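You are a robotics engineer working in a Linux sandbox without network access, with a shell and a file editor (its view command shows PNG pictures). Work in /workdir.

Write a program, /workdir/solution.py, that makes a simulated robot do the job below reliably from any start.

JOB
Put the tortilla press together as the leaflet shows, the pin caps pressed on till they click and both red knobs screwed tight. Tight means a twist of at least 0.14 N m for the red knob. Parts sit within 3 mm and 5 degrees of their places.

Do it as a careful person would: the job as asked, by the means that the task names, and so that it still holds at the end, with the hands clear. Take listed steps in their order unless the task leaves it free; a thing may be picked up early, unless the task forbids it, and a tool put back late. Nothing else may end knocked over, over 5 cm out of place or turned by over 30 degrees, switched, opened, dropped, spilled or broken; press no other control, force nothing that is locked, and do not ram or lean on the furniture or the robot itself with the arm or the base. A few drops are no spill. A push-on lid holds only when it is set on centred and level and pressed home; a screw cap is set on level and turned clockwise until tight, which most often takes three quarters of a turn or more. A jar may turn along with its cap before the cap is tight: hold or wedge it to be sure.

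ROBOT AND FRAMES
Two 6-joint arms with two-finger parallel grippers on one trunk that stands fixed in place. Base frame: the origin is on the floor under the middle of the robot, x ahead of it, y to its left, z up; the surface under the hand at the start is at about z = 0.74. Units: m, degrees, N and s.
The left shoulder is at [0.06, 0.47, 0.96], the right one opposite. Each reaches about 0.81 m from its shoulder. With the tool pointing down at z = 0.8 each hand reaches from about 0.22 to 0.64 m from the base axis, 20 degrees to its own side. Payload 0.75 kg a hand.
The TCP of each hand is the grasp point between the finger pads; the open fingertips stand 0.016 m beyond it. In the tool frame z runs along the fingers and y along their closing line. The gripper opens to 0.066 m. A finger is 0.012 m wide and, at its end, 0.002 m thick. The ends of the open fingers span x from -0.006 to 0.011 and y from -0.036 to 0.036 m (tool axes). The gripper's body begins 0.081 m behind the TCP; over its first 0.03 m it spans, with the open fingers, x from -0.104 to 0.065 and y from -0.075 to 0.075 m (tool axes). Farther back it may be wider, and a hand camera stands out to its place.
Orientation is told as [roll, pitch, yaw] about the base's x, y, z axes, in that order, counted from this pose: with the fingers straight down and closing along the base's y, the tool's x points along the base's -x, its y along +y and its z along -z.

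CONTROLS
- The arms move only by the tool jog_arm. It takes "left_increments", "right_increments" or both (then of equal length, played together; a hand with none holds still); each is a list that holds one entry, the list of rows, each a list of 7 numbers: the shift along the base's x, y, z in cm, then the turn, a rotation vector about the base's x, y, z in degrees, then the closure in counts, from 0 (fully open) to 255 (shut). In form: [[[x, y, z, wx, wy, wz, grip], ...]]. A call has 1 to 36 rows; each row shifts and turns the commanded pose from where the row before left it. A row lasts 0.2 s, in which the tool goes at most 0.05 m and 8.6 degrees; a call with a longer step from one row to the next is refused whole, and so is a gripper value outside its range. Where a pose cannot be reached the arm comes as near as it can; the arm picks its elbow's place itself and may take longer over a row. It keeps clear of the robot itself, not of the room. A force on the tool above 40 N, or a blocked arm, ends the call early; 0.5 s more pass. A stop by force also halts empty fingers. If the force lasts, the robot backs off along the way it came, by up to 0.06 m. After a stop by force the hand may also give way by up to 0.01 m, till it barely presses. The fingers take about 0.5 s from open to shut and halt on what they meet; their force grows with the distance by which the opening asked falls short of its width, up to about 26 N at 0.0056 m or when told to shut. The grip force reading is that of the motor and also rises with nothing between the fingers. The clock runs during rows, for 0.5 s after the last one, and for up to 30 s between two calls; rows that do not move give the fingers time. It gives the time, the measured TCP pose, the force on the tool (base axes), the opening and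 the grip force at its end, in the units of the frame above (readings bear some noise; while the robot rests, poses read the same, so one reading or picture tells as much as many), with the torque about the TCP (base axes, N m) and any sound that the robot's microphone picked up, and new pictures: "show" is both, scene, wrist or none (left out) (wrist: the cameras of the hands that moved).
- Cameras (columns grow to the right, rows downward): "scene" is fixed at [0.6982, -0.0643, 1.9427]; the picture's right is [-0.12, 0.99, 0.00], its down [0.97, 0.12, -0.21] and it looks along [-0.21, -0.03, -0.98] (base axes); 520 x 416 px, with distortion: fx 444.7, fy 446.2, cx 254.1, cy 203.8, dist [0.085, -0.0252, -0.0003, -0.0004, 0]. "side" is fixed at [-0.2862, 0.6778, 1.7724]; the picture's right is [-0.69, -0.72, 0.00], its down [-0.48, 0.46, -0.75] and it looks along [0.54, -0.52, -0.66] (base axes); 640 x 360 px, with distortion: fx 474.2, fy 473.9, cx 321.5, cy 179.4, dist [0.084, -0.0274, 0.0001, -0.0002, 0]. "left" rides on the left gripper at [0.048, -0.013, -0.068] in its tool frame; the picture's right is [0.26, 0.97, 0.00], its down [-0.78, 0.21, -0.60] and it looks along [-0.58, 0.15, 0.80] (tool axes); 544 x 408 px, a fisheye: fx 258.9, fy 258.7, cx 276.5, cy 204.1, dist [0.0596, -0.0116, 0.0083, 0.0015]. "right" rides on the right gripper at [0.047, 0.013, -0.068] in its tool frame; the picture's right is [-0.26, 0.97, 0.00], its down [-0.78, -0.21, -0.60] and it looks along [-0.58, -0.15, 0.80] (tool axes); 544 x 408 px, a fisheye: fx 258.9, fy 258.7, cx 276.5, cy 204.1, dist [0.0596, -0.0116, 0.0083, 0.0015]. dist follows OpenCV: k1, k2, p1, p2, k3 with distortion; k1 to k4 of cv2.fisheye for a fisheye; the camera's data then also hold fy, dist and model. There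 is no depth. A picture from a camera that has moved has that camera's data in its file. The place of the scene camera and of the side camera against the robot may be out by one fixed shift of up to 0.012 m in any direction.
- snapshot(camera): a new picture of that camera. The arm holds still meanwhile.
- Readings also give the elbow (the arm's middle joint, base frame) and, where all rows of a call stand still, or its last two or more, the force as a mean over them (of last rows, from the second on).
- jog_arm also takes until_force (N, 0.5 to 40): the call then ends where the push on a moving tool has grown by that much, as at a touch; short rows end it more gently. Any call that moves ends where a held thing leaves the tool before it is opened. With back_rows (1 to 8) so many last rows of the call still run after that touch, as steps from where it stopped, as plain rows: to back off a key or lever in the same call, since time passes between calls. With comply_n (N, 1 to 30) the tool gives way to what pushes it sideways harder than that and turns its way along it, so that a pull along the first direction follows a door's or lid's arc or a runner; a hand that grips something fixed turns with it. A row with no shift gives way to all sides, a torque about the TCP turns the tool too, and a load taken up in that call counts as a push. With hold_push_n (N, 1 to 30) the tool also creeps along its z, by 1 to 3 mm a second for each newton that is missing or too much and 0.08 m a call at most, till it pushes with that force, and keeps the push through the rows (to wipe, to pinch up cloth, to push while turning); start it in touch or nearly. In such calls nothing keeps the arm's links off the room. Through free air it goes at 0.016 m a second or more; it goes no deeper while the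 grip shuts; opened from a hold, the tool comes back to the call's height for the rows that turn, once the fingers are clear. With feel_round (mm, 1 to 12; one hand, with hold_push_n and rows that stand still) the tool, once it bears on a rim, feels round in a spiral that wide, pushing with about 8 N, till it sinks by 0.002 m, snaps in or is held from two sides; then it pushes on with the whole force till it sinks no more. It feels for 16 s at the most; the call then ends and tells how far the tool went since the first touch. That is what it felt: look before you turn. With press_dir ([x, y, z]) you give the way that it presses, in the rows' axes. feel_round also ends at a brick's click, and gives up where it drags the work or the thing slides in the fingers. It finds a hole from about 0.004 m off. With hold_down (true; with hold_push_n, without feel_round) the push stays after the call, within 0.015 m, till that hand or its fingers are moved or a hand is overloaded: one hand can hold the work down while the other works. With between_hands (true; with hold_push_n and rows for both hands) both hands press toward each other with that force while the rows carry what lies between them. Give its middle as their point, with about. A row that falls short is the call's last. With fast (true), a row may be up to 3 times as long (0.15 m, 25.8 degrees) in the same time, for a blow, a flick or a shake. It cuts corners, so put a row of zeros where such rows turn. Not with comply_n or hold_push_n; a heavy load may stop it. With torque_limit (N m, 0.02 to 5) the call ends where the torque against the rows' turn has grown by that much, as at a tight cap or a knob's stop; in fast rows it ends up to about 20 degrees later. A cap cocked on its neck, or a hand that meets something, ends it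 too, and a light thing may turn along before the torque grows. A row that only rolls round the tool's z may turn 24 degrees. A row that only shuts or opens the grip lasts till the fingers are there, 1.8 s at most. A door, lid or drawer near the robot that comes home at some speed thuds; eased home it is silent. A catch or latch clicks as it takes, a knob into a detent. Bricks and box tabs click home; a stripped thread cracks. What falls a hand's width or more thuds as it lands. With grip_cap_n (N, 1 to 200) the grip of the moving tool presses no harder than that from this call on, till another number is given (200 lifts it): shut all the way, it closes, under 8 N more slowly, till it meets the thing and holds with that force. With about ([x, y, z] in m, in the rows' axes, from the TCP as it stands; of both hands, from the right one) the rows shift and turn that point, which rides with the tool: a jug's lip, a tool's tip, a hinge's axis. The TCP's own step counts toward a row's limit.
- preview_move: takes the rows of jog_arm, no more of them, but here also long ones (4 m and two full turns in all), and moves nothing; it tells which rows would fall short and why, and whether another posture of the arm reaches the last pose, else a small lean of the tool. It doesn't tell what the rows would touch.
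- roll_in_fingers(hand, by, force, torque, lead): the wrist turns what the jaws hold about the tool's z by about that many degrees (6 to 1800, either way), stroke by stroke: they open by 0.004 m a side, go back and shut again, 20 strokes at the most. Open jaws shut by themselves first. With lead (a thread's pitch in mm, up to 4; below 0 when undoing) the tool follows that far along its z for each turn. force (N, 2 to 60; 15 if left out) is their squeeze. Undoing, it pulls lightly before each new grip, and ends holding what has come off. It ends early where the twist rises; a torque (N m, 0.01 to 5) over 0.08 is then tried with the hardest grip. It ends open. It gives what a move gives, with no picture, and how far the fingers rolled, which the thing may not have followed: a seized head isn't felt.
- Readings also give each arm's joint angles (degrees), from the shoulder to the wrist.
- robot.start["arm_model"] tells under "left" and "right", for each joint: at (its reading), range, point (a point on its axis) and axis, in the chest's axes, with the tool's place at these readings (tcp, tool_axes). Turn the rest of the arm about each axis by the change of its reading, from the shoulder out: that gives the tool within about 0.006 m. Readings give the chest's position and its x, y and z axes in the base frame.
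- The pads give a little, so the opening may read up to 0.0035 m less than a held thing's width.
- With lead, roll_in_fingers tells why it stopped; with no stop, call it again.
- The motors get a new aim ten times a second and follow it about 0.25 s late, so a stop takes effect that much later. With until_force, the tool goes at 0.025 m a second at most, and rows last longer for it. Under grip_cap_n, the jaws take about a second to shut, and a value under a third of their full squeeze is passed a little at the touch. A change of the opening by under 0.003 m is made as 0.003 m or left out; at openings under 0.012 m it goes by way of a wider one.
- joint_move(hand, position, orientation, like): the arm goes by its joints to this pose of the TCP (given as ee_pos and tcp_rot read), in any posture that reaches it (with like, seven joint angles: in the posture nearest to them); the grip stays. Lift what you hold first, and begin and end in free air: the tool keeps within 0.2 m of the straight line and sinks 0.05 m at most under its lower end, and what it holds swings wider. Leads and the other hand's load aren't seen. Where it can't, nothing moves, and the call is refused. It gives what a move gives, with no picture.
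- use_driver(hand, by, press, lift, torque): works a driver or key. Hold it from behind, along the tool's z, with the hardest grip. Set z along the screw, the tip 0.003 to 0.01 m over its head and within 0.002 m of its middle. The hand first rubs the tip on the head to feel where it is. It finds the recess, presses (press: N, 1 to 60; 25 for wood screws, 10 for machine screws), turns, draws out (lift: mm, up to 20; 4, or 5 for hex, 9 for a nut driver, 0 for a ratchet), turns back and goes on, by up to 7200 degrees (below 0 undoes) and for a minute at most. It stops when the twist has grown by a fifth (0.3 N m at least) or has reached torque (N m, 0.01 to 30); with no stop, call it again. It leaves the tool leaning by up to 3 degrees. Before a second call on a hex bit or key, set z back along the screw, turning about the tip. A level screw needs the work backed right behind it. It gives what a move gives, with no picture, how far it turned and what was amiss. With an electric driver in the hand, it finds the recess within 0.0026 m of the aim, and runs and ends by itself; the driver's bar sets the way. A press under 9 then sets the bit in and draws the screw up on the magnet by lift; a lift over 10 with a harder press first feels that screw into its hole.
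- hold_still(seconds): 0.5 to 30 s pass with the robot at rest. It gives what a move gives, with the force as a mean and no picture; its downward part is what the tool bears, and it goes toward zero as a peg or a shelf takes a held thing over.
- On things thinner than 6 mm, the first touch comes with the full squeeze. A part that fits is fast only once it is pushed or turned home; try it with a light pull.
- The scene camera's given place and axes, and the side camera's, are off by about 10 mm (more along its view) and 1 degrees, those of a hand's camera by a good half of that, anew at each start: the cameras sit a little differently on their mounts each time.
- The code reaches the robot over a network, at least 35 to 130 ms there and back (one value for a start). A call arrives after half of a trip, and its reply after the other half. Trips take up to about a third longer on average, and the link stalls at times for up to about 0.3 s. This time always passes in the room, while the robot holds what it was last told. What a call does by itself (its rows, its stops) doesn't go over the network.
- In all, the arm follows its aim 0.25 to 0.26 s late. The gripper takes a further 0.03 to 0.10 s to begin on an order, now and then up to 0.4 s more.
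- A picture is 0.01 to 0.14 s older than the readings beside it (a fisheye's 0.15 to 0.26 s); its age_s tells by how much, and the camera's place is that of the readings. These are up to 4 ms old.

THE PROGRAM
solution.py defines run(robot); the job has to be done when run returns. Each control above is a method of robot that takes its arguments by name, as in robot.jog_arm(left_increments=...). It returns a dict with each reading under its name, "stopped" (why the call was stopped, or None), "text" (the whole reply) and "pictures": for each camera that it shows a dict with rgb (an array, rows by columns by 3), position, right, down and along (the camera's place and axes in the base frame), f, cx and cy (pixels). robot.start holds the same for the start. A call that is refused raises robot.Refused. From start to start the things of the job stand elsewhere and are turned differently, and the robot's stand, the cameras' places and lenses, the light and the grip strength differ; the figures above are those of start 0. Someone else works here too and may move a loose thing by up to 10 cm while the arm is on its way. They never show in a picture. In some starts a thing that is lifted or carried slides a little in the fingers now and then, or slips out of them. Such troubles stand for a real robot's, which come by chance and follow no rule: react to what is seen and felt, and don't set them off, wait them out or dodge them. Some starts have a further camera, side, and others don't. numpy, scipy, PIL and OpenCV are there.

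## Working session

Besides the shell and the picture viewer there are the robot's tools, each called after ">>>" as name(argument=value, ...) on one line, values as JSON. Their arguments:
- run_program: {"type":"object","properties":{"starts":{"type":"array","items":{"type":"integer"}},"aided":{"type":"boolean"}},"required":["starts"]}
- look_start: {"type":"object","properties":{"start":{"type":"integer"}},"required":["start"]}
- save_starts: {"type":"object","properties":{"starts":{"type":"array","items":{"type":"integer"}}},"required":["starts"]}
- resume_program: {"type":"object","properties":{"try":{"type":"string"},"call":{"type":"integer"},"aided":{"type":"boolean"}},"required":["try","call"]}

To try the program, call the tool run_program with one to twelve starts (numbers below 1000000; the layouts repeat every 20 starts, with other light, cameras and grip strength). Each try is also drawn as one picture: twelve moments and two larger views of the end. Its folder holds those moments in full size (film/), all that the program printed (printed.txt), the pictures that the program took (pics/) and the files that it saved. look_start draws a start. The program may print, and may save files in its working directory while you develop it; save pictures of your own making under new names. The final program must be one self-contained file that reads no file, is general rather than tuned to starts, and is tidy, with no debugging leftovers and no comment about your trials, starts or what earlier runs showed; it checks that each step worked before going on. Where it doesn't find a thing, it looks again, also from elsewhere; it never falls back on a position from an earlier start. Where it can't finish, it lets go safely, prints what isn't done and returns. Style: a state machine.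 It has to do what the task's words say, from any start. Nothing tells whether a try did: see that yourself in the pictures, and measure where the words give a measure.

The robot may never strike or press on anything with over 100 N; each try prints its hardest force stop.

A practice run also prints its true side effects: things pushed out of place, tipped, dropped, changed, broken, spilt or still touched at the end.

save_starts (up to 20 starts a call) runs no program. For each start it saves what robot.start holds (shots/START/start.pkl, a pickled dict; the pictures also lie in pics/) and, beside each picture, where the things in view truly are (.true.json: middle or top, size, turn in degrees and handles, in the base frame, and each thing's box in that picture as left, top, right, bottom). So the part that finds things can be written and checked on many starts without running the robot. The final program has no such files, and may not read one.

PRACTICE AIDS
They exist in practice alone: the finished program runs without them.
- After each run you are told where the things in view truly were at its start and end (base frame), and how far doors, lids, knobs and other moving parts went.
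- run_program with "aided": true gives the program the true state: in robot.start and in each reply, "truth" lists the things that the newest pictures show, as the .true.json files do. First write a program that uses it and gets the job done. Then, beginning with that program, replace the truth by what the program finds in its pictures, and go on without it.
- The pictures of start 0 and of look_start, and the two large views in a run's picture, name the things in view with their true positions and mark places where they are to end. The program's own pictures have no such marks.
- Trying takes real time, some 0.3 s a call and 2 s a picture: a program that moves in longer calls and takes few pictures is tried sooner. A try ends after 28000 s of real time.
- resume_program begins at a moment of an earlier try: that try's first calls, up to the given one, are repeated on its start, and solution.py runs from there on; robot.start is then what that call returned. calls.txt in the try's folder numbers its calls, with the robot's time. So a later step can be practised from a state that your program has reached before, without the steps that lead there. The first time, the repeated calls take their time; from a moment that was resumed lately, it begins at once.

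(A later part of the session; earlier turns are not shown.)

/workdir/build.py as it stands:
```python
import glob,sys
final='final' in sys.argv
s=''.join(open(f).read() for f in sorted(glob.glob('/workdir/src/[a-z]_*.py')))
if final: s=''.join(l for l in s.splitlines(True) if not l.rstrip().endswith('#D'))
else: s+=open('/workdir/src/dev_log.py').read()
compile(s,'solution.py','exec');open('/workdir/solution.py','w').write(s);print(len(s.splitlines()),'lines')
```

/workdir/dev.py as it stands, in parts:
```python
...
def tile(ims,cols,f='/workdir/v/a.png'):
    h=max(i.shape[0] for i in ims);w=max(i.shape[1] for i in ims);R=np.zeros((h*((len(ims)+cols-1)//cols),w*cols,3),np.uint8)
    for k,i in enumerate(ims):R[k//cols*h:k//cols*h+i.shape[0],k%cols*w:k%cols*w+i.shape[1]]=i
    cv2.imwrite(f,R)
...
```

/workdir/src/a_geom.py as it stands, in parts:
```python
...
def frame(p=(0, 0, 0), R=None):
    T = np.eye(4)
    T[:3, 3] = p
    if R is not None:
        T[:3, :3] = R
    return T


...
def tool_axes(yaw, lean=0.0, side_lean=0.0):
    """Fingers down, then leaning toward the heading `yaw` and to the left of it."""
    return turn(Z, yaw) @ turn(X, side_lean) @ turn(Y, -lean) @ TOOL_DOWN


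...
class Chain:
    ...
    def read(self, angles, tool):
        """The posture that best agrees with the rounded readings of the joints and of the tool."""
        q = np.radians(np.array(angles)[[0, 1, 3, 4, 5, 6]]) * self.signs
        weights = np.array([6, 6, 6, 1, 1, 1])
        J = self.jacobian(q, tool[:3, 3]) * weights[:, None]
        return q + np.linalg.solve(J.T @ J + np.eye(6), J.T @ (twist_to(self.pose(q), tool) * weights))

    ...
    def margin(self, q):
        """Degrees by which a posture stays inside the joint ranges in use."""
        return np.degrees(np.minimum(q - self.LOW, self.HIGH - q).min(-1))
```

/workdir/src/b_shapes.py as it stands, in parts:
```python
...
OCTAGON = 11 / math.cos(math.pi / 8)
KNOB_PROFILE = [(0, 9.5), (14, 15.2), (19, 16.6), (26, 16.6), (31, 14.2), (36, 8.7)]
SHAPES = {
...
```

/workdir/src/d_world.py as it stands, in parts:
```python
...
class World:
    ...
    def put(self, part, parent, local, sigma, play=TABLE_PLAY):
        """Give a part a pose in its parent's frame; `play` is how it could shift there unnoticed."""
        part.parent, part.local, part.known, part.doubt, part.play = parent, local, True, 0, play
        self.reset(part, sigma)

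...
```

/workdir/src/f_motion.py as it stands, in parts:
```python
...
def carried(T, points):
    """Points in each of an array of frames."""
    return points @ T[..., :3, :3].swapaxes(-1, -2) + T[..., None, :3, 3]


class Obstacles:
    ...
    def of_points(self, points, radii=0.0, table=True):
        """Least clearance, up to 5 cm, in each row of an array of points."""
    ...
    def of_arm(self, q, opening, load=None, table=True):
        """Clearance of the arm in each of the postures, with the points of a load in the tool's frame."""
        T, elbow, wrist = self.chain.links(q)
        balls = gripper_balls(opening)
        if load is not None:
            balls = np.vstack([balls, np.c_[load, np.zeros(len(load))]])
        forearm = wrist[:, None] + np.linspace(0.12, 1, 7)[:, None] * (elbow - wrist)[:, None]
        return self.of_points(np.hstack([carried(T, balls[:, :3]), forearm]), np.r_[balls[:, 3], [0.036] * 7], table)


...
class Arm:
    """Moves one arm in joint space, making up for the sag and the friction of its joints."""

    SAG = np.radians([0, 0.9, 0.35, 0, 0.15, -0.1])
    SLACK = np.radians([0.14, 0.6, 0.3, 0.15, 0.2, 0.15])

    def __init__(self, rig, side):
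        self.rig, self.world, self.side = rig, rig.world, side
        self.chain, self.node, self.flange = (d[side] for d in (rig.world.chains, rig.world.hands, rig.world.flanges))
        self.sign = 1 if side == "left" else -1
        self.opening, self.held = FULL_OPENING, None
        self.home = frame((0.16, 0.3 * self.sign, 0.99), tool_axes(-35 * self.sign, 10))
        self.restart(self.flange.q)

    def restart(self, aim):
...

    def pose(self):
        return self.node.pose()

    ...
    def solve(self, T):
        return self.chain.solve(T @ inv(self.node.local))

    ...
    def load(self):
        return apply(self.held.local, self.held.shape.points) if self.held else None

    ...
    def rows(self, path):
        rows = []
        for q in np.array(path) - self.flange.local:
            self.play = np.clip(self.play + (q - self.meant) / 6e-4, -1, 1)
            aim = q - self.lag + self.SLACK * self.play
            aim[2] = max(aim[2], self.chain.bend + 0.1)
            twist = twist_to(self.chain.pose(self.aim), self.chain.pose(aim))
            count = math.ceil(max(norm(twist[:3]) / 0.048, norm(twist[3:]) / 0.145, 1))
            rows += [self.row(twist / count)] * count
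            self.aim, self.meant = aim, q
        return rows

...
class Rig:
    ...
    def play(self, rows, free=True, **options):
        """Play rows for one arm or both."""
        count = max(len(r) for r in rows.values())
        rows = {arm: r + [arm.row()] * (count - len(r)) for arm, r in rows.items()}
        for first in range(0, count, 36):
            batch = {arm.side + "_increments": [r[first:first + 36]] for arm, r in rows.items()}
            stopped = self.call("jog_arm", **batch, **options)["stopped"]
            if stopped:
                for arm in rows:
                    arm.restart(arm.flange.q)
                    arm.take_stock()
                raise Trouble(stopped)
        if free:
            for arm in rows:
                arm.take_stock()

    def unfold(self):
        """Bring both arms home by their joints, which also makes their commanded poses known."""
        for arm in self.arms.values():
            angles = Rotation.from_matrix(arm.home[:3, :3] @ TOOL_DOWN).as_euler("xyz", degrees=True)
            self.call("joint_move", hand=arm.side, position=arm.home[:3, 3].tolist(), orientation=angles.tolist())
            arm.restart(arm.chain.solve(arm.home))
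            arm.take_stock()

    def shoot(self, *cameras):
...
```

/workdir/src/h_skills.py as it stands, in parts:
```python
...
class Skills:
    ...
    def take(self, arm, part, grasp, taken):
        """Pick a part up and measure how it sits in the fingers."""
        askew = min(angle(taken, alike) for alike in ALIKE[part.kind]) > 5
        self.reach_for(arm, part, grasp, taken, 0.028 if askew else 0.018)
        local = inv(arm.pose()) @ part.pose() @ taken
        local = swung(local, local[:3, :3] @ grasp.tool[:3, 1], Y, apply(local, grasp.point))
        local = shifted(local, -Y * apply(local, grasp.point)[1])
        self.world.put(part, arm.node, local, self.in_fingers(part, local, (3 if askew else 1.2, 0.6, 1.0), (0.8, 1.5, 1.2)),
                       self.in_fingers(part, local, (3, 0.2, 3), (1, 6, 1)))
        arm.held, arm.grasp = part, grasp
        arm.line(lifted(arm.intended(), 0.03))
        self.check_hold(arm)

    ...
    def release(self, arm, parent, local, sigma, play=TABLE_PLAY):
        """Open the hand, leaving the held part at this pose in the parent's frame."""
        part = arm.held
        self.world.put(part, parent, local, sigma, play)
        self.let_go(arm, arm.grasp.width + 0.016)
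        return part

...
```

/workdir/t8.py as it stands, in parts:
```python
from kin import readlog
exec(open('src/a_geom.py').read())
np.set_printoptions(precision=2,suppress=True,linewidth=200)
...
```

```bash
cd /workdir && cat src/j_job.py src/dev_log.py src/e_search.py dev.py ov.py jl.py tp1.py
```

```text
# ---------------------------------------------------------------- the job

WORK_X, WORK_Y = 0.38, 0.0
ELBOW_ROOM = Shape([(block((-185, -125, 0), (185, 125, 200)), OTHER)])
BASE_GRASPS = [Grasp((118 * end, 0, 26), Y * side, lean, 40, (lean / 15) ** 2)
               for end in (1, -1) for side in (1, -1) for lean in (0, 0, 15, -15)]


class Job(Fitter):
    """The state machine. Each state is a method that returns the next state."""

    def __init__(self, robot):
        super().__init__(robot)
        base, (plate,), (lever,) = self.base, self.world.of_kind("plate"), self.world.of_kind("lever")
        self.seats = [Seat(f"{kind} upright", kind, base, (end * SLOT_X, y, 0), 0, (end * 41, 0, 0))
                      for kind, end in (("short", 1), ("tall", -1)) for y in (-SLOT_Y, SLOT_Y)]
        self.work, self.base_ready, self.setbacks = flat(WORK_X, WORK_Y, 180), False, 0

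    def run(self, state="survey"):
        while state != "end":
            dev_checkpoint(self, state)  #D
            try:
                state = getattr(self, state)()
            except Trouble as trouble:
                print(f"Setback: {trouble}.")
                dev_trouble()  #D
                self.setbacks += 1
                state = "recover" if self.setbacks < 4 else "end"

    def survey(self):
        world, leaflet = self.world, self.world.parts[0]
        self.rig.unfold()
        pictures = self.rig.shoot("scene")
        finder = Finder(world, pictures)
        for part in (self.base, leaflet):
            T = finder.candidate(part.kind)[0] if part is leaflet else finder.candidate("base", (0.2, 0.75, -0.35, 0.3))[0]
            if T is not None:
                world.put(part, None, T, sigmas((20, 20, 0.3), (0.1, 0.1, 4)))
        finder = Finder(world, pictures + self.sweep())
        finder.refine([self.base])
        leaflet.known = False
        finder.renew()
        finder.find_all()
        return "choose"

    def choose(self):
        self.park()
        self.look("scene")
        for part in self.world.parts:
            if part.doubt >= 2 and part.parent is None:
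                part.known = False
        if not all(part.known for part in self.world.parts[1:]):
            return "search"
        if not self.base_ready:
            return "place_base"
        return "fetch" if any(seat.part is None for seat in self.seats) else "end"

    def search(self):
        note("missing", [p.kind for p in self.world.parts if not p.known])  #D
        pictures = self.rig.shoot("scene") + self.sweep(1.0)
        Finder(self.world, pictures).find_all(fallen=True)
        self.setbacks += 1
        return "choose" if self.setbacks < 4 else "end"

    def place_base(self):
        T = self.base.pose()
        if T[0, 0] > 0:
            self.base.local = T = T @ frame(R=turn(Z, 180))
        note("base at", T[:2, 3], heading(T[:3, 0]))  #D
        self.work = T
        if not (abs(T[0, 3] - WORK_X) < 0.015 and abs(T[1, 3] - WORK_Y) < 0.025 and abs(wrap(heading(T[:3, 0]), 180)) < 8):
            goals = [(flat(WORK_X + x, WORK_Y + y, yaw), 60 * abs(y)) for x in (-0.005, 0.005) for y in (-0.015, 0, 0.015) for yaw in (0, 180)]
            cost, *plan = self.planner.drag(self.base, BASE_GRASPS, goals)
            if not plan:
                raise Trouble("there is no way to bring the base within reach of both hands")
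            side, grasp, poses, blockers = plan
            note("drag %.1f" % cost, side, grasp.point, [p.kind for p in blockers])  #D
            self.work = poses[-1] @ frame(R=turn(Z, 180 * (poses[-1][0, 0] > 0)))
            self.planner.reserved = [(ELBOW_ROOM, self.work)] + [(self.base.shape, T) for T in poses]
            if blockers:
                return self.clear(blockers)
            self.slide(self.arms[side], self.base, grasp, poses)
            return "choose"
        self.planner.reserved = [(ELBOW_ROOM, T)]
        self.base_ready = True
        return "choose"

    def clear(self, blockers):
        """Put one of these parts out of the way."""
        for part in blockers:
            seat = next((s for s in self.seats if s.kind == part.kind and s.part is None), self.seats[0])
            station = seat.station(self.world, self.work) if seat.kind == part.kind else Station.resting(self.world, part.kind, flat(0.35, 0.3, 0))
            carry = self.planner.carry(part, station, aside=True)
            if carry:
                self.take(self.arms[carry.side], part, carry.grasp, carry.taken)
                self.put_down(self.arms[carry.side], carry.way)
                return "choose"
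        raise Trouble("can't clear the way")

    def fetch(self):
        first = next(seat for seat in self.seats if seat.part is None)
        options = []
        for seat in [s for s in self.seats if s.part is None and s.name == first.name]:
            way = np.array([seat.pose(out) for out in np.linspace(0, norm(seat.entry) + 0.02, 4)])
            points = carried(way, SHAPES[seat.kind].points)
            blockers = [p for p in self.planner.loose_parts() if Obstacles(self.world, "left", (), False, only=p).of_points(points, table=False).min() < 0.02]
            if blockers:
                return self.clear(blockers)
            for part in self.planner.loose_parts():
                if part.kind == seat.kind:
                    station = seat.station(self.world)
                    station.check([part])
                    options.append((self.planner.carry(part, station), part, seat))
        options = [o for o in options if o[0]]
        if not options:
            raise Trouble(f"no way to mount the {first.name}")
        carry, part, seat = min(options, key=lambda o: o[0].cost)
        arm = self.arms[carry.side]
        self.take(arm, part, carry.grasp, carry.taken)
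        if carry.mounts:
            alike = min(ALIKE[part.kind], key=lambda A: angle(seat.pose() @ A, carry.way[0]))
            self.mount_upright(arm, seat, alike)
        else:
            self.put_down(arm, carry.way)
        return "choose"

    def recover(self):
        for arm in self.arms.values():
            if arm.held:
                return "end"
        return "choose"


def run(robot):
    return dev_run(robot)  #D
    Job(robot).run()


# ---- development only
import pickle, time, os, io, zlib, traceback, json
np.set_printoptions(precision=3, suppress=True, linewidth=220)
DEV = {"t": 0.0, "n": 0, "pic": 0, "notes": None}
def note(*a):
    if DEV["notes"] is None:
        DEV["notes"] = open("notes.txt", "a")
    print("[%d %.0f]" % (DEV["n"], DEV["t"]), *a, file=DEV["notes"], flush=True)
class Logged:
    def __init__(s, robot):
        s._r = robot; s.start = robot.start; s.Refused = robot.Refused; s.f = open("log.pkl", "wb"); s._put("start", {}, robot.start)
    def _put(s, name, k, d):
        e = {a: b for a, b in d.items() if a != "pictures"}
        DEV["t"] = d.get("time", DEV["t"])
        job = DEV.get("job")
        extra = {a.side: (a.aim, a.meant) for a in job.arms.values()} if job else None
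        pickle.dump((name, k, e, extra, DEV["n"]), s.f); s.f.flush()
        if d.get("stopped"): note("STOPPED", d["stopped"])
        odd = [l for l in d.get("text", "").split("\n") if not l.startswith(("time:", "left", "right", "chest"))]
        if odd and name != "snapshot" and name != "start": note("TEXT", odd)
    def __getattr__(s, name):
        def f(**k):
            d = getattr(s._r, name)(**k); DEV["n"] += 1; s._put(name, k, d); return d
        return f
def _named():
    G = globals(); m = {}
    for k, v in G.items():
        if isinstance(v, (type, Shape)) and getattr(v, "__module__", None) == G.get("__name__"): m["g:" + k] = v
    for k, v in SHAPES.items(): m["s:" + k] = v
    return m
def dev_dumps(o):
    ids = {id(v): k for k, v in _named().items()}; b = io.BytesIO()
    class P(pickle.Pickler):
        def persistent_id(s, x):
            if isinstance(x, Logged): return "robot"
            if isinstance(x, Picture): return "none"
            return ids.get(id(x))
    P(b).dump(o); return b.getvalue()
def dev_loads(data, robot=None):
    m = _named(); m["robot"] = robot; m["none"] = None
    class U(pickle.Unpickler):
        def persistent_load(s, k): return m[k]
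    return U(io.BytesIO(data)).load()
def dev_checkpoint(job, state):
    os.makedirs("ck", exist_ok=True); note("== STATE", state)
    open("ck/%04d.pkl" % DEV["n"], "wb").write(dev_dumps((job, state, DEV["t"], DEV["n"], DEV["pic"])))
def dev_trouble():
    note("TROUBLE", traceback.format_exc().strip().split("\n")[-1], [f.name for f in traceback.extract_tb(__import__("sys").exc_info()[2])])
def dev_before(world):
    return dev_dumps(world)
def dev_draw(pic, fits, sc=1.5):
    im = cv2.resize((255 * (pic.raw[:, :, ::-1] / 255.) ** 0.7).astype(np.uint8), None, fx=sc, fy=sc, interpolation=cv2.INTER_CUBIC)
    for p, e in fits.items():
        uv = pic.project(apply(e.pose, e.points))
        for u, g, s in zip(uv, e.good, e.strong):
            c = ((0, 255, 0) if s else (255, 255, 0)) if g > 0.3 else ((0, 0, 255) if s else (255, 0, 255))
            cv2.circle(im, (int((u[0] + .5) * sc), int((u[1] + .5) * sc)), 1 if sc > 1.2 else 0, c, -1)
        c = uv.mean(0); cv2.putText(im, "%s %.2f s%.1f" % (p.kind, e.quality, e.surprise), (int(c[0] * sc) - 30, max(12, int(uv[:, 1].min() * sc) - 4)), 0, 0.4, (255, 255, 255) if e.taken else (0, 0, 255), 1)
    return im
def dev_overlay(world, pic, fits, before):
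    os.makedirs("ov", exist_ok=True); DEV["pic"] += 1
    name = "ov/%04d_%s" % (DEV["n"], pic.camera)
    meta = dict(f=pic.focal[0], fy=pic.focal[1], cx=pic.centre[0], cy=pic.centre[1], dist=pic.dist, model="fisheye" if pic.fisheye else "x", rgb=cv2.imencode(".png", pic.raw, [cv2.IMWRITE_PNG_COMPRESSION, 1])[1])
    pickle.dump((zlib.compress(before, 1), pic.camera, meta), open(name + ".pkl", "wb"))
    note("look", pic.camera, " ".join("%s%s:%.2f/%.0f/%.1f" % ("" if e.taken else "!", p.kind, e.quality, e.support, e.surprise) for p, e in fits.items() if e.support >= 10 and (pic.camera != "scene" or not e.taken)))
def dev_run(robot):
    robot = Logged(robot); state = "survey"
    if robot.start["time"] > 0:
        cfg = open("/workdir/resume.txt").read().split()
        job, state, t, DEV["n"], DEV["pic"] = dev_loads(open("/workdir/runs/%s/ck/%04d.pkl" % (cfg[0], int(cfg[1])), "rb").read(), robot)
        note("resumed", t, robot.start["time"])
        old = job.world.state; job.world.set_state(job.world.read_state(robot.start))
        note("drift", [np.degrees(old[s][0] - job.world.state[s][0]) for s in SIDES])
        if os.path.exists("/workdir/resume.py"):
            env = dict(globals(), job=job, state=state); exec(open("/workdir/resume.py").read(), env); state = env["state"]
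    else:
        job = Job(robot)
    DEV["job"] = job
    try:
        job.run(state)
    except Exception:
        note(traceback.format_exc()); print(traceback.format_exc()[-700:])
    note("final", [(p.kind, p.pose()[:3, 3].round(4).tolist()) for p in job.world.parts if p.known])
# ---------------------------------------------------------------- finding parts

def lying(height, axis, degrees):
    return frame((0, 0, height / 1000), turn(axis, degrees))


RESTS = {kind: [np.eye(4)] for kind in SHAPES}
RESTS["cap"] = [lying(11, X, 0), lying(9, Y, 90), lying(9, Y, -90)]
RESTS["pin"] = [lying(10.6, Y, 3.8)]
RESTS["knob"] += [lying(14, Y, 105), lying(36, Y, 180)]
RESTS["lever"] += [lying(15, X, 90), lying(15, X, -90)]
for name in ("tall", "short"):
    RESTS[name] += [lying(10, X, 90), lying(15, Y, 90)]
PIN_PLACES = [frame((-0.046, y, 0.021)) for y in (0.028, -0.028)]
TABLE_AREA = (0.18, 0.9, -0.62, 0.6)
TABLE_TOP = Shape([(block((x, y, -1), (x + 195, y + 230, 0)), OTHER)
                   for x in range(160, 930, 195) for y in range(-630, 700, 230)])


class View:
    """What speaks for and against a part of each colour at each pixel, leaving out what is explained already."""

    def __init__(self, world, picture):
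        world.set_state(picture.state)
        self.picture, self.eye = picture, world.cameras[picture.camera].pose()
        self.known = picture.valid * self.cover(TABLE_TOP, frame(Z * TABLE))
        for side in SIDES:
            for shape, T in world.arm_shapes(side):
                if side != picture.camera or shape in FINGERS:
                    self.known *= 1 - self.cover(shape, T)
        maps = picture.maps
        self.against = np.maximum.reduce([maps[CLOTH]] + [0.5 * m for m in maps[:OTHER]])
        self.claims = [m.copy() for m in maps[:OTHER]]
        for part in world.parts:
            if part.known:
                self.explain(part.shape, part.pose())

    def cover(self, shape, T):
        return cv2.dilate(self.picture.silhouette(shape, inv(self.eye) @ T), np.ones((5, 5)))

    def explain(self, shape, T):
        free = 1 - self.cover(shape, T)
        self.against = self.against * free
        for colour in range(OTHER) if PAPER in shape.colours else {WOOD, *shape.colours} - {OTHER}:
            self.claims[colour] *= free

    def votes(self, colour):
        claim = self.claims[colour]
        return (claim - self.against * (1 - claim)) * self.known


def evidence(views, shape, rest, spots, count=None):
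    """For each (x, y, z, yaw): the area that the shape would explain in all views, less what speaks against it,
    the area that is judged at all, and the area that it would cover."""
    spin_z = spin(2, spots[:, 3]).astype(np.float32).swapaxes(1, 2)
    points = apply(rest, shape.skin[:count]).astype(np.float32) @ spin_z + spots[:, None, :3].astype(np.float32)
    areas = (shape.skin_area[:count] @ rest[:3, :3].T).astype(np.float32) @ spin_z
    colours, total = shape.skin_colour[:count], np.zeros((3, len(spots)))
    for view in views:
        eye = view.eye.astype(np.float32)
        sight = points - eye[:3, 3]
        facing = np.maximum(-np.einsum("nmk,nmk->nm", areas, sight), 0) / np.sqrt(np.einsum("nmk,nmk->nm", sight, sight))
        uv = view.picture.project(sight @ eye[:3, :3])
        for colour in set(colours) - {OTHER}:
            mine = colours == colour
            votes = sample(view.maps[colour], uv[:, mine])
            total[0] += np.sum(votes * facing[:, mine], 1)
            total[1] += np.sum(np.abs(votes) * facing[:, mine], 1)
        total[2] += facing.sum(1) / len(views)
    return total


def search(views, shape, rests, area, floor, rng):
    """The pose of a shape at rest within (x0, x1, y0, y1) that explains the most: (pose, score, purity, views)."""
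    for view in views:
        view.maps = {c: view.votes(c) for c in set(shape.colours) - {OTHER}}
    size = min(max(shape.bound[3] / 8, 0.005), 0.015)
    grid = np.stack(np.meshgrid(np.arange(*area[:2], size), np.arange(*area[2:], size)), -1)
    best, colour = (None, 0.0, 0.0, 0.0), shape.colours[0]
    for rest in rests:
        middle = apply(rest, np.median(shape.skin[shape.skin_colour == colour], 0))
        rest = shifted(rest, -middle * (1, 1, 0))
        seeds = np.dstack([grid, floor(grid) + middle[2]])
        votes = sum(sample(v.maps[colour], v.picture.project(apply(inv(v.eye), seeds))) for v in views)
        seeds = seeds[votes > min(0.6, 0.4 * votes.max() + 0.1)] - Z * middle[2]
        if not len(seeds):
            continue
        turns = int(np.clip(9000 / len(seeds), 3, 24))
        spots = np.c_[np.repeat(seeds, turns, 0), spread(turns * len(seeds)) * 2 * math.pi][rng.permutation(turns * len(seeds))[:12000]]
        spots = spots[np.argsort(-evidence(views, shape, rest, spots, 24)[0])[:60]]
        spots = np.vstack([spots + (0, 0, 0, k * math.pi / 2) for k in range(4)])
        for scale in (1.0, 0.6, 0.35, 0.2, 0.0):
            score, judged, covered = evidence(views, shape, rest, spots)
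            top = np.argsort(-score)[:16]
            if scale:
                noise = rng.normal(size=(240, 4)) * (size, size, 0, min(0.5, 2 * size / shape.bound[3])) * scale
                spots = np.vstack([spots[top], np.repeat(spots[top], 15, 0) + noise])
        k = top[0]
        if score[k] > best[1]:
            best = (frame(spots[k, :3], spin(2, spots[k, 3])) @ rest, score[k], score[k] / judged[k], judged[k] / covered[k])
    return best


class Finder:
    """Finds parts in a set of pictures and enters them in the world."""

    TURNS = {"plate": (0, 90, 180, 270), "tall": (0, 45, 90, 135), "short": (0, 45, 90, 135), "cap": (0, 90, 180, 270)}

    def __init__(self, world, pictures):
        self.world, self.pictures, self.now = world, pictures, world.state
        for picture in pictures:
            picture.develop()
        self.renew()

    def renew(self):
        self.views = [View(self.world, p) for p in self.pictures]
        self.world.set_state(self.now)

    def each_picture(self):
        for picture in self.pictures:
            self.world.set_state(picture.state)
            yield picture
        self.world.set_state(self.now)

    def floor(self, xy, below):
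        """Height of what a loose part would rest on: the table, or one of the broad parts below."""
        height = np.full(xy.shape[:-1], TABLE)
        for part in below:
            T, (centre, half) = part.pose(), part.shape.boxes[0]
            over = np.all(np.abs((xy - T[:2, 3]) @ T[:2, :2]) < (0.13 if part.kind == "base" else half[0], half[1]), -1)
            height = np.where(over, np.maximum(height, T[2, 3] + centre[2] + half[2]), height)
        return height

    def candidate(self, kind, area=TABLE_AREA, fallen=False):
        below = [p for p in self.world.parts if fallen and p.known and p.kind in ("base", "plate")]
        T, score, purity, seen = search(self.views, SHAPES[kind], RESTS[kind][:None if fallen else 1], area,
                                        lambda xy: self.floor(xy, below), self.world.rng)
        note("candidate", kind, None if T is None else T[:3, 3], "%.4f %.2f %.2f" % (score, purity, seen))  #D
        return (T, score) if purity > 0.6 and seen > 0.45 else (None, 0.0)

    def judge(self, part, T):
        """How well the part's edges, and its holes and studs, would agree with all the pictures at the pose T."""
        world, total = self.world, np.zeros(2)
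        turning = float(np.clip(0.5 / part.shape.bound[3], 3, 10))
        world.put(part, None, T, sigmas((3, 3, 0.4), (0.3, 0.3, 0.01 if part.kind == "knob" else turning)))
        for picture in self.each_picture():
            edges = world.measure(picture, part)
            if edges:
                total += (np.sum((edges.good - 0.5) * edges.seen * np.where(edges.strong, 1, 0.5)),
                          mark_contrast(picture, part.shape, edges.pose, world.scene_from(picture.camera, [part])))
        part.known = False
        return total

    def enter(self, parts, T):
        """Enter whichever of the parts fits best near the pose T, turned the likeliest way."""
        options = []
        for part in parts:
            middle = apply(T, part.shape.bound[:3] * (part.kind != "plate"))
            options += [(part, turned(T, Z, a, middle)) for a in self.TURNS.get(part.kind, (0,))]
        part, T = max(options, key=lambda option: self.judge(*option) @ (1, 40))
        self.judge(part, T)
        part.known, part.certainty = True, 0.0
        self.refine([part])
        for view in self.views:
            view.explain(part.shape, part.pose())
        return part

    def refine(self, parts):
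        for picture in self.each_picture():
            self.world.observe(picture, parts, trust=True)

    def find(self, kinds, area=TABLE_AREA, fallen=False):
        """Find as many of the missing parts of these look-alike kinds as the pictures show."""
        while True:
            missing = list({p.kind: p for p in self.world.parts if p.kind in kinds and not p.known}.values())
            T = max([self.candidate(p.kind, area, fallen) for p in missing], key=lambda c: c[1], default=[None])[0]
            if T is None:
                return
            self.enter(missing, T)

    def find_pins_on_rest(self):
        rest = self.world.of_kind("rest")[0]
        for pin in self.world.of_kind("pin"):
            if rest.known and not pin.known:
                places = [rest.pose() @ frame(R=turn(Z, a)) @ place for a in (0, 180) for place in PIN_PLACES]
                for view in self.views:
                    view.maps = {GREEN: view.votes(GREEN), WOOD: np.zeros_like(view.known)}
                spots = np.array([(*T[:3, 3], math.radians(heading(T[:3, 0]))) for T in places])
                score, judged, _ = evidence(self.views, pin.shape, np.eye(4), spots)
                if score.max() > 1e-4 and score.max() > 0.3 * judged[np.argmax(score)]:
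                    self.enter([pin], places[np.argmax(score)])

    def find_all(self, area=TABLE_AREA, fallen=False):
        for kinds in ("leaflet", "base", "plate", "lever", "rest", "knob", "pin", "cap", "tall short"):
            if kinds == "pin":
                self.find_pins_on_rest()
            self.find(kinds.split(), area, fallen)


"""dev helpers: loads src modules into one namespace"""
import glob,pickle,json,time,sys,os
for f in sorted(glob.glob('/workdir/src/[a-z]_*.py')): exec(compile(open(f).read(),f,'exec'))
exec(compile(open('/workdir/src/dev_log.py').read(),'dev_log.py','exec'))
from kin import readlog,dec
VERB=[0]
def note(*a):
    if VERB[0]:print(*a)
np.set_printoptions(precision=2,suppress=True,linewidth=200)
LAY=json.load(open('/workdir/layouts.json'))
NAMES={'press base':'base','short upright':'short','tall upright':'tall','pressing plate':'plate','press lever':'lever','hinge pin':'pin','red knob':'knob','pin cap':'cap','pin rest':'rest','leaflet':'leaflet'}
def truepose(t):
    k=NAMES[t['name']];x,y,z=t['centre'];a=t['yaw']
    if k=='plate':return flat(x,y,a)@frame((-0.02,0,0))
    if k=='pin':return flat(x,y,a+90,z)@frame((-0.0435,0,0))
    if k=='cap':return flat(x,y,a+90,z)
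    if k in('rest','leaflet'):return flat(x,y,a+90)
    return flat(x,y,a)
def truth(s):return [(NAMES[t['name']],truepose(t)) for t in LAY[str(s%20)]]
def canvas(pic,sc=2,g=0.7):return cv2.resize((255*(pic.raw[:,:,::-1]/255.)**g).astype(np.uint8),None,fx=sc,fy=sc,interpolation=cv2.INTER_CUBIC)
def drawfits(pic,fits,sc=2,im=None):
    im=canvas(pic,sc) if im is None else im
    for p,e in fits.items():
        uv=pic.project(apply(e.pose,e.points))
        for u,g,s in zip(uv,e.good,e.strong):
            c=((0,255,0) if s else (255,255,0)) if g>0.3 else ((0,0,255) if s else (255,0,255))
            cv2.circle(im,(int((u[0]+.5)*sc),int((u[1]+.5)*sc)),1 if sc>1.5 else 0,c,-1)
        c=uv.mean(0);cv2.putText(im,'%s %.2f s%.1f'%(p.kind,e.quality,e.surprise),(int(c[0]*sc)-30,int(uv[:,1].min()*sc)-4),0,0.4,(255,255,255) if getattr(e,'taken',1) else (0,0,255),1)
    return im
def tile(ims,cols,f='/workdir/v/a.png'):
    h=max(i.shape[0] for i in ims);w=max(i.shape[1] for i in ims);R=np.zeros((h*((len(ims)+cols-1)//cols),w*cols,3),np.uint8)
    for k,i in enumerate(ims):R[k//cols*h:k//cols*h+i.shape[0],k%cols*w:k%cols*w+i.shape[1]]=i
    cv2.imwrite(f,R)
def replay(d):
    L=readlog(d);s=dict(L[0][2]);s['pictures']={c:dec(p) for c,p in s['pictures'].items()};W=World(s);pics=[]
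    for n,k,r,note,t in L:
        if 'left_ee_pos' in r:W.set_state(W.read_state(r))
        for c,p in r['pictures'].items():pics.append(W.picture(c,dec(p)))
    return W,pics,L
def loadov(f):
    z,cam,meta=pickle.load(open(f,'rb'));W=dev_loads(zlib.decompress(z));meta=dict(meta,rgb=cv2.imdecode(meta['rgb'],1));return W,W.picture(cam,meta)
def ovfiles(run,ns):
    F=sorted(glob.glob('/workdir/runs/%s/ov/*.pkl'%run));o=[]
    for n in ns:
        n=str(n);c=n.lstrip('0123456789');k=int(n[:len(n)-len(c)])
        o+=[f for f in F if int(os.path.basename(f)[:4])==k and os.path.basename(f)[5:].startswith(c)]
    return o
def calls(run):
    f=open('/workdir/runs/%s/log.pkl'%run,'rb');L=[]
    while True:
        try:L.append(pickle.load(f))
        except EOFError:return L
"""ov.py run cols scale n[l|r|s] ... : refit and draw"""
exec(open('/workdir/dev.py').read())
ims=[];VERB[0]=1
for f in ovfiles(sys.argv[1],sys.argv[4:]):
    W,pic=loadov(f);fits=W.observe(pic,sorted(W.parts[1:],key=lambda p:p.parent in W.hands.values()))
    im=dev_draw(pic,fits,float(sys.argv[3]));cv2.putText(im,os.path.basename(f)[:-4],(5,15),0,0.5,(0,255,255),1);ims.append(im)
tile(ims,int(sys.argv[2]))
"""jl.py run side from to : joint-level log"""
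exec(open('/workdir/dev.py').read())
np.set_printoptions(precision=2,suppress=True,formatter={'float':lambda v:'%5.2f'%v})
run,side,a,b=sys.argv[1],sys.argv[2],int(sys.argv[3]),int(sys.argv[4])
W=World(pickle.load(open('/workdir/shots/1/start.pkl','rb')));L=calls(run)
if 'arm_model' in L[0][2]:W.chains={s:Chain(L[0][2]['arm_model'][s],np.array(L[0][2]['chest position'])) for s in SIDES}
pq=None;ch=W.chains[side]
for n,k,e,x,i in L:
    if 'left_ee_pos' not in e or not x:continue
    q=W.read_state(e)[side][0];aim,meant=x[side]
    if a<=i<=b and side+'_increments' in k:
        print(i,'%2d'%len(k[side+'_increments'][0]),'dAim',np.degrees(aim-pa),'dq',np.degrees(q-pq),'q-aim',np.degrees(q-aim),'miss',(ch.pose(q)-ch.pose(meant))[:3,3]*1000,'F',e[side+'_force'])
    pq,pa=q,aim
# offline planner test on true layouts
exec(open('/workdir/dev.py').read())
def truejob(s):
    class R:
        start=pickle.load(open('/workdir/shots/%d/start.pkl'%s,'rb'))
    j=Job(R());W=j.world
    for k,T in truth(s):
        if k=='leaflet':continue
        p=next(p for p in W.of_kind(k) if not p.known);W.put(p,None,T,sigmas(1,1))
    W.put(W.parts[0],None,flat(0.8,-0.07,0),sigmas(1,1))
    W.set_state({a.side:(a.chain.solve(a.home),0.066) for a in j.arms.values()})
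    return j
if __name__=='__main__':
  for s in range(20):
    j=truejob(s);t=time.time()
    goals=[(flat(WORK_X + x, WORK_Y + y, yaw), 60 * abs(y)) for x in (-0.005, 0.005) for y in (-0.015, 0, 0.015) for yaw in (0, 180)]
    r=j.planner.drag(j.base,BASE_GRASPS,goals)
    print(s,'%.1fs'%(time.time()-t),'%.1f'%r[0],*( (r[1],r[2].point,'tw %.2f'%twisting(r[3],r[2].point,0.155),r[3][-1][:2,3],[p.kind for p in r[4]]) if len(r)>1 else ()))
```

```bash
cd /workdir && python3 - <<'E'
import re
def sub(f,a,b,n=1):
    s=open(f).read(); assert s.count(a)>=1,(f,a); open(f,'w').write(s.replace(a,b) if n==0 else s.replace(a,b,n))
sub('src/a_geom.py','''        """Degrees by which a posture stays inside the joint ranges in use."""
        return np.degrees(np.minimum(q - self.LOW, self.HIGH - q).min(-1))
''','''        """Degrees by which a posture stays inside the joint ranges in use, and the elbow off the side wall."""
        elbow_y = self.shoulder[1] + self.upper * np.sin(q[..., 0]) * np.sin(q[..., 1] + self.bend)
        return np.minimum(np.degrees(np.minimum(q - self.LOW, self.HIGH - q).min(-1)), (elbow_y + 0.54) * 1000)

    def droop(self, q):
        """How far the joints give under the arm's weight, and half the width of their friction bands."""
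        forearm = self.fore * math.sin(q[1] + q[2])
        reach = self.upper * math.sin(q[1] + self.bend) + forearm
        return (np.radians([0, 2.3 * reach, 2.0 * forearm, 0, 0.15, -0.1]),
                np.radians([0.16, 0.25 + 1.15 * abs(reach), 0.42, 0.17, 0.2, 0.17]))
''')
sub('src/b_shapes.py','[(0, 9.5), (14, 15.2), (19, 16.6), (26, 16.6), (31, 14.2), (36, 8.7)]','[(0, 8.7), (20.3, 16.4), (29.8, 15.4), (36, 10.3)]')
sub('src/f_motion.py','''    SAG = np.radians([0, 0.9, 0.35, 0, 0.15, -0.1])
    SLACK = np.radians([0.14, 0.6, 0.3, 0.15, 0.2, 0.15])

''','')
s=open('src/f_motion.py').read()
a=s.index('        self.home = frame(');b=s.index('    def pose(self):\n        return self.node.pose()')
s=s[:a]+'''        self.home = frame((0.28, 0.4 * self.sign, 0.99), tool_axes(-10 * self.sign, 10))
        self.trim, self.cover = np.zeros((6, 2)), np.tile(np.diag(np.radians([0.2, 0.08]) ** 2), (6, 1, 1))
        self.restart()

    def restart(self, aim=None):
        """The robot has set the commanded pose anew: to this posture, or to about where the arm is."""
        self.aim, self.play = self.flange.q if aim is None else aim, np.zeros(6)
        self.unsettle(0.5 if aim is None else 0.1)
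        self.take_stock()

    def unsettle(self, degrees):
        self.cover[:, 0, 0] += np.radians(degrees) ** 2

    def droop(self, q):
        sag, band = self.chain.droop(q)
        return sag + self.trim[:, 0], np.clip(band + self.trim[:, 1], 0.4 * band, 1.7 * band)

    def take_stock(self):
        """In free air, what a moved joint falls short by tells its sag and its friction."""
        self.meant = self.flange.q
        sag, band = self.droop(self.meant)
        miss = self.meant - self.aim - sag + band * self.play
        for j in np.flatnonzero(np.abs(self.play) > 0.99):
            h, cover = np.array([1, -self.play[j]]), self.cover[j] + np.diag(np.radians([0.03, 0.015]) ** 2)
            gain = cover @ h / (h @ cover @ h + math.radians(0.08 if j < 3 else 0.12) ** 2)
            self.trim[j] += gain * miss[j]
            self.cover[j] = cover - np.outer(gain, h @ cover)
        sag, band = self.droop(self.meant)
        self.play = np.clip((self.aim - self.meant + sag) / band, -0.98, 0.98)

'''+s[b:]
s=s.replace('''            aim = q - self.lag + self.SLACK * self.play
''','''            sag, band = self.droop(q)
            aim = q - sag + band * self.play
''').replace('''            self.aim, self.meant = aim, q
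''','''            self.cover[:, 0, 0] += math.radians(0.15) ** 2 * np.abs(q - self.meant).max()
            self.aim, self.meant = aim, q
''').replace('''                for arm in rows:
                    arm.restart(arm.flange.q)
                    arm.take_stock()
''','''                for arm in self.arms.values():
                    arm.restart()
''').replace('''            arm.restart(arm.chain.solve(arm.home))
            arm.take_stock()
''','''            arm.restart(None if self.reply["stopped"] else arm.chain.solve(arm.home))
''').replace('''        forearm = wrist[:, None] + np.linspace(0.12, 1, 7)[:, None] * (elbow - wrist)[:, None]
        return self.of_points(np.hstack([carried(T, balls[:, :3]), forearm]), np.r_[balls[:, 3], [0.036] * 7], table)''','''        forearm = wrist[:, None] + np.linspace(0.12, 1, 7)[:, None] * (elbow - wrist)[:, None]
        radii = np.r_[balls[:, 3], [0.036] * 6, 0.06]
        return self.of_points(np.hstack([carried(T, balls[:, :3]), forearm]), radii, table)''')
open('src/f_motion.py','w').write(s)
sub('src/h_skills.py','''        arm.held, arm.grasp = part, grasp
''','''        arm.held, arm.grasp = part, grasp
        arm.unsettle(part.shape.bound[3] * 4)
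''')
sub('src/h_skills.py','''        part = arm.held
        self.world.put(part, parent, local, sigma, play)
''','''        part = arm.held
        arm.unsettle(part.shape.bound[3] * 4)
        self.world.put(part, parent, local, sigma, play)
''')
sub('src/dev_log.py','("time:", "left", "right", "chest")','("time:", "left", "right", "chest", "hardest", "stops so far")')
E
python3 build.py; python3 - <<'E'
import pickle
f=open('/workdir/runs/'+sorted(__import__('os').listdir('/workdir/runs'))[-1]+'/log.pkl','rb')
n=0
while n<30:
    try: r=pickle.load(f)
    except EOFError: break
    n+=1
print(r[2].get('text'), list(r[2].keys()))
E
ls runs
```

```text
2088 lines
time: 29.1
left_ee_pos: [0.4292, 0.0895, 0.9119]
left_tcp_rot: [0.5, -2.5, -60.5]
left_force: [4.2, -4.7, -0.9]
left_wrist_torque: [0.12, 0.02, -0.05]
left_opening: 0.066
left_gripper_force: 0.0
left_joint angles: [45.8, 36.5, 0.0, 63.9, 0.1, 77.1, -14.7]
left_elbow: [0.218, 0.3079, 1.166]
right_ee_pos: [0.295, -0.11, 0.9221]
right_tcp_rot: [2.7, -39.9, 88.8]
right_force: [3.0, 3.9, -2.2]
right_wrist_torque: [0.04, 0.07, 0.0]
right_opening: 0.066
right_gripper_force: 0.1
right_joint angles: [43.8, 6.3, 0.0, 119.7, 52.4, 37.9, -84.2]
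right_elbow: [0.1269, -0.4061, 1.2521]
left joints allow a turn about the tool's z of: [160.0, -190.0]
right joints allow a turn about the tool's z of: [260.0, -90.0]
chest position: [-0.0002, 0.0, 0.96]
chest axes: [[1.0, 0.0, 0.0], [0.0, 1.0, 0.0], [0.0, 0.0, 1.0]] ['stopped', 'text', 'time', 'left_ee_pos', 'left_tcp_rot', 'left_force', 'left_wrist_torque', 'left_opening', 'left_gripper_force', 'left_joint angles', 'left_elbow', 'right_ee_pos', 'right_tcp_rot', 'right_force', 'right_wrist_torque', 'right_opening', 'right_gripper_force', 'right_joint angles', 'right_elbow', "left joints allow a turn about the tool's z of", "right joints allow a turn about the tool's z of", 'chest position', 'chest axes']
002_start1
003_start0
004_start20
006_start1
006_start18
006_start9
007_start0
007_start1
008_start1
009_start1
010_start23
010_start25
010_start26
010_start27
010_start30
010_start33
010_start36
010_start39
011_start12
011_start4
012_start12
```

>>> run_program(starts=[14,18])

```text
start 14: the program ran to its end; ended at 149 s after 63 calls; force stops 0; side effects: none; picture: runs/013_start14/film.png
truly, at the start (base frame, m): press base middle [0.488, -0.028, 0.756], turned -2.0 degrees; short upright middle [0.26, -0.411, 0.781], turned 73.0 degrees; tall upright middle [0.274, 0.225, 0.795], turned 87.0 degrees; short upright middle [0.468, -0.297, 0.781], turned -49.0 degrees; tall upright middle [0.54, 0.175, 0.795], turned 96.0 degrees; pressing plate middle [0.64, -0.462, 0.763], turned -111.0 degrees; press lever middle [0.706, 0.324, 0.759], turned -130.0 degrees; hinge pin middle [0.463, 0.282, 0.761], turned -96.0 degrees; hinge pin middle [0.457, 0.227, 0.761], turned -96.0 degrees; red knob middle [0.413, -0.198, 0.758], turned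 -56.0 degrees; red knob middle [0.222, 0.091, 0.758], turned -85.0 degrees; pin cap middle [0.411, -0.378, 0.751], turned -75.0 degrees; pin cap middle [0.451, -0.483, 0.751], turned -124.0 degrees; pin rest middle [0.462, 0.254, 0.751], turned -96.0 degrees
truly, at the end (base frame, m): press base middle [0.415, -0.021, 0.756], turned -1.0 degrees; short upright middle [0.26, -0.411, 0.781], turned 73.0 degrees; tall upright middle [0.274, 0.225, 0.795], turned 87.0 degrees; short upright middle [0.468, -0.297, 0.781], turned -49.0 degrees; tall upright middle [0.54, 0.175, 0.795], turned 96.0 degrees; pressing plate middle [0.64, -0.462, 0.763], turned -111.0 degrees; press lever middle [0.706, 0.324, 0.759], turned -130.0 degrees; hinge pin middle [0.463, 0.282, 0.761], turned -96.0 degrees; hinge pin middle [0.457, 0.227, 0.761], turned -96.0 degrees; red knob middle [0.413, -0.198, 0.758], turned -56.0 degrees; red knob middle [0.222, 0.091, 0.758], turned -85.0 degrees; pin cap middle [0.411, -0.378, 0.751], turned -75.0 degrees; pin cap middle [0.451, -0.483, 0.751], turned -124.0 degrees; pin rest middle [0.462, 0.254, 0.751], turned -96.0 degrees
Setback: the base isn't where it was.
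Setback: the base isn't where it was.
Setback: the base isn't where it was.

start 18: the program ran to its end; ended at 323 s after 185 calls; force stops 0; side effects: none; picture: runs/013_start18/film.png
truly, at the start (base frame, m): press base middle [0.513, -0.045, 0.756], turned 4.0 degrees; short upright middle [0.379, -0.235, 0.781], turned 99.0 degrees; tall upright middle [0.467, 0.326, 0.795], turned 25.0 degrees; short upright middle [0.318, -0.418, 0.781], turned 84.0 degrees; tall upright middle [0.333, 0.105, 0.795], turned 3.0 degrees; pressing plate middle [0.57, -0.428, 0.763], turned -70.0 degrees; press lever middle [0.691, 0.219, 0.759], turned -160.0 degrees; hinge pin middle [0.447, 0.234, 0.761], turned -91.0 degrees; hinge pin middle [0.447, 0.178, 0.761], turned -91.0 degrees; red knob middle [0.313, -0.119, 0.758], turned 174.0 degrees; red knob middle [0.226, 0.266, 0.758], turned 62.0 degrees; pin cap middle [0.37, -0.299, 0.751], turned -76.0 degrees; pin cap middle [0.356, -0.352, 0.751], turned -109.0 degrees; pin rest middle [0.449, 0.206, 0.751], turned -91.0 degrees
truly, at the end (base frame, m): press base middle [0.385, -0.023, 0.756], turned -4.0 degrees; short upright middle [0.274, 0.011, 0.781], turned 177.0 degrees; tall upright middle [0.496, -0.006, 0.795], turned -4.0 degrees; short upright middle [0.273, -0.041, 0.781], turned 176.0 degrees; tall upright middle [0.506, -0.058, 0.795], turned -3.0 degrees; pressing plate middle [0.57, -0.428, 0.763], turned -70.0 degrees; press lever middle [0.691, 0.219, 0.759], turned -160.0 degrees; hinge pin middle [0.447, 0.234, 0.761], turned -91.0 degrees; hinge pin middle [0.447, 0.178, 0.761], turned -91.0 degrees; red knob middle [0.531, 0.384, 0.758], turned -180.0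 degrees; red knob middle [0.226, 0.266, 0.758], turned 62.0 degrees; pin cap middle [0.37, -0.299, 0.751], turned -76.0 degrees; pin cap middle [0.356, -0.352, 0.751], turned -109.0 degrees; pin rest middle [0.449, 0.206, 0.751], turned -91.0 degrees
```

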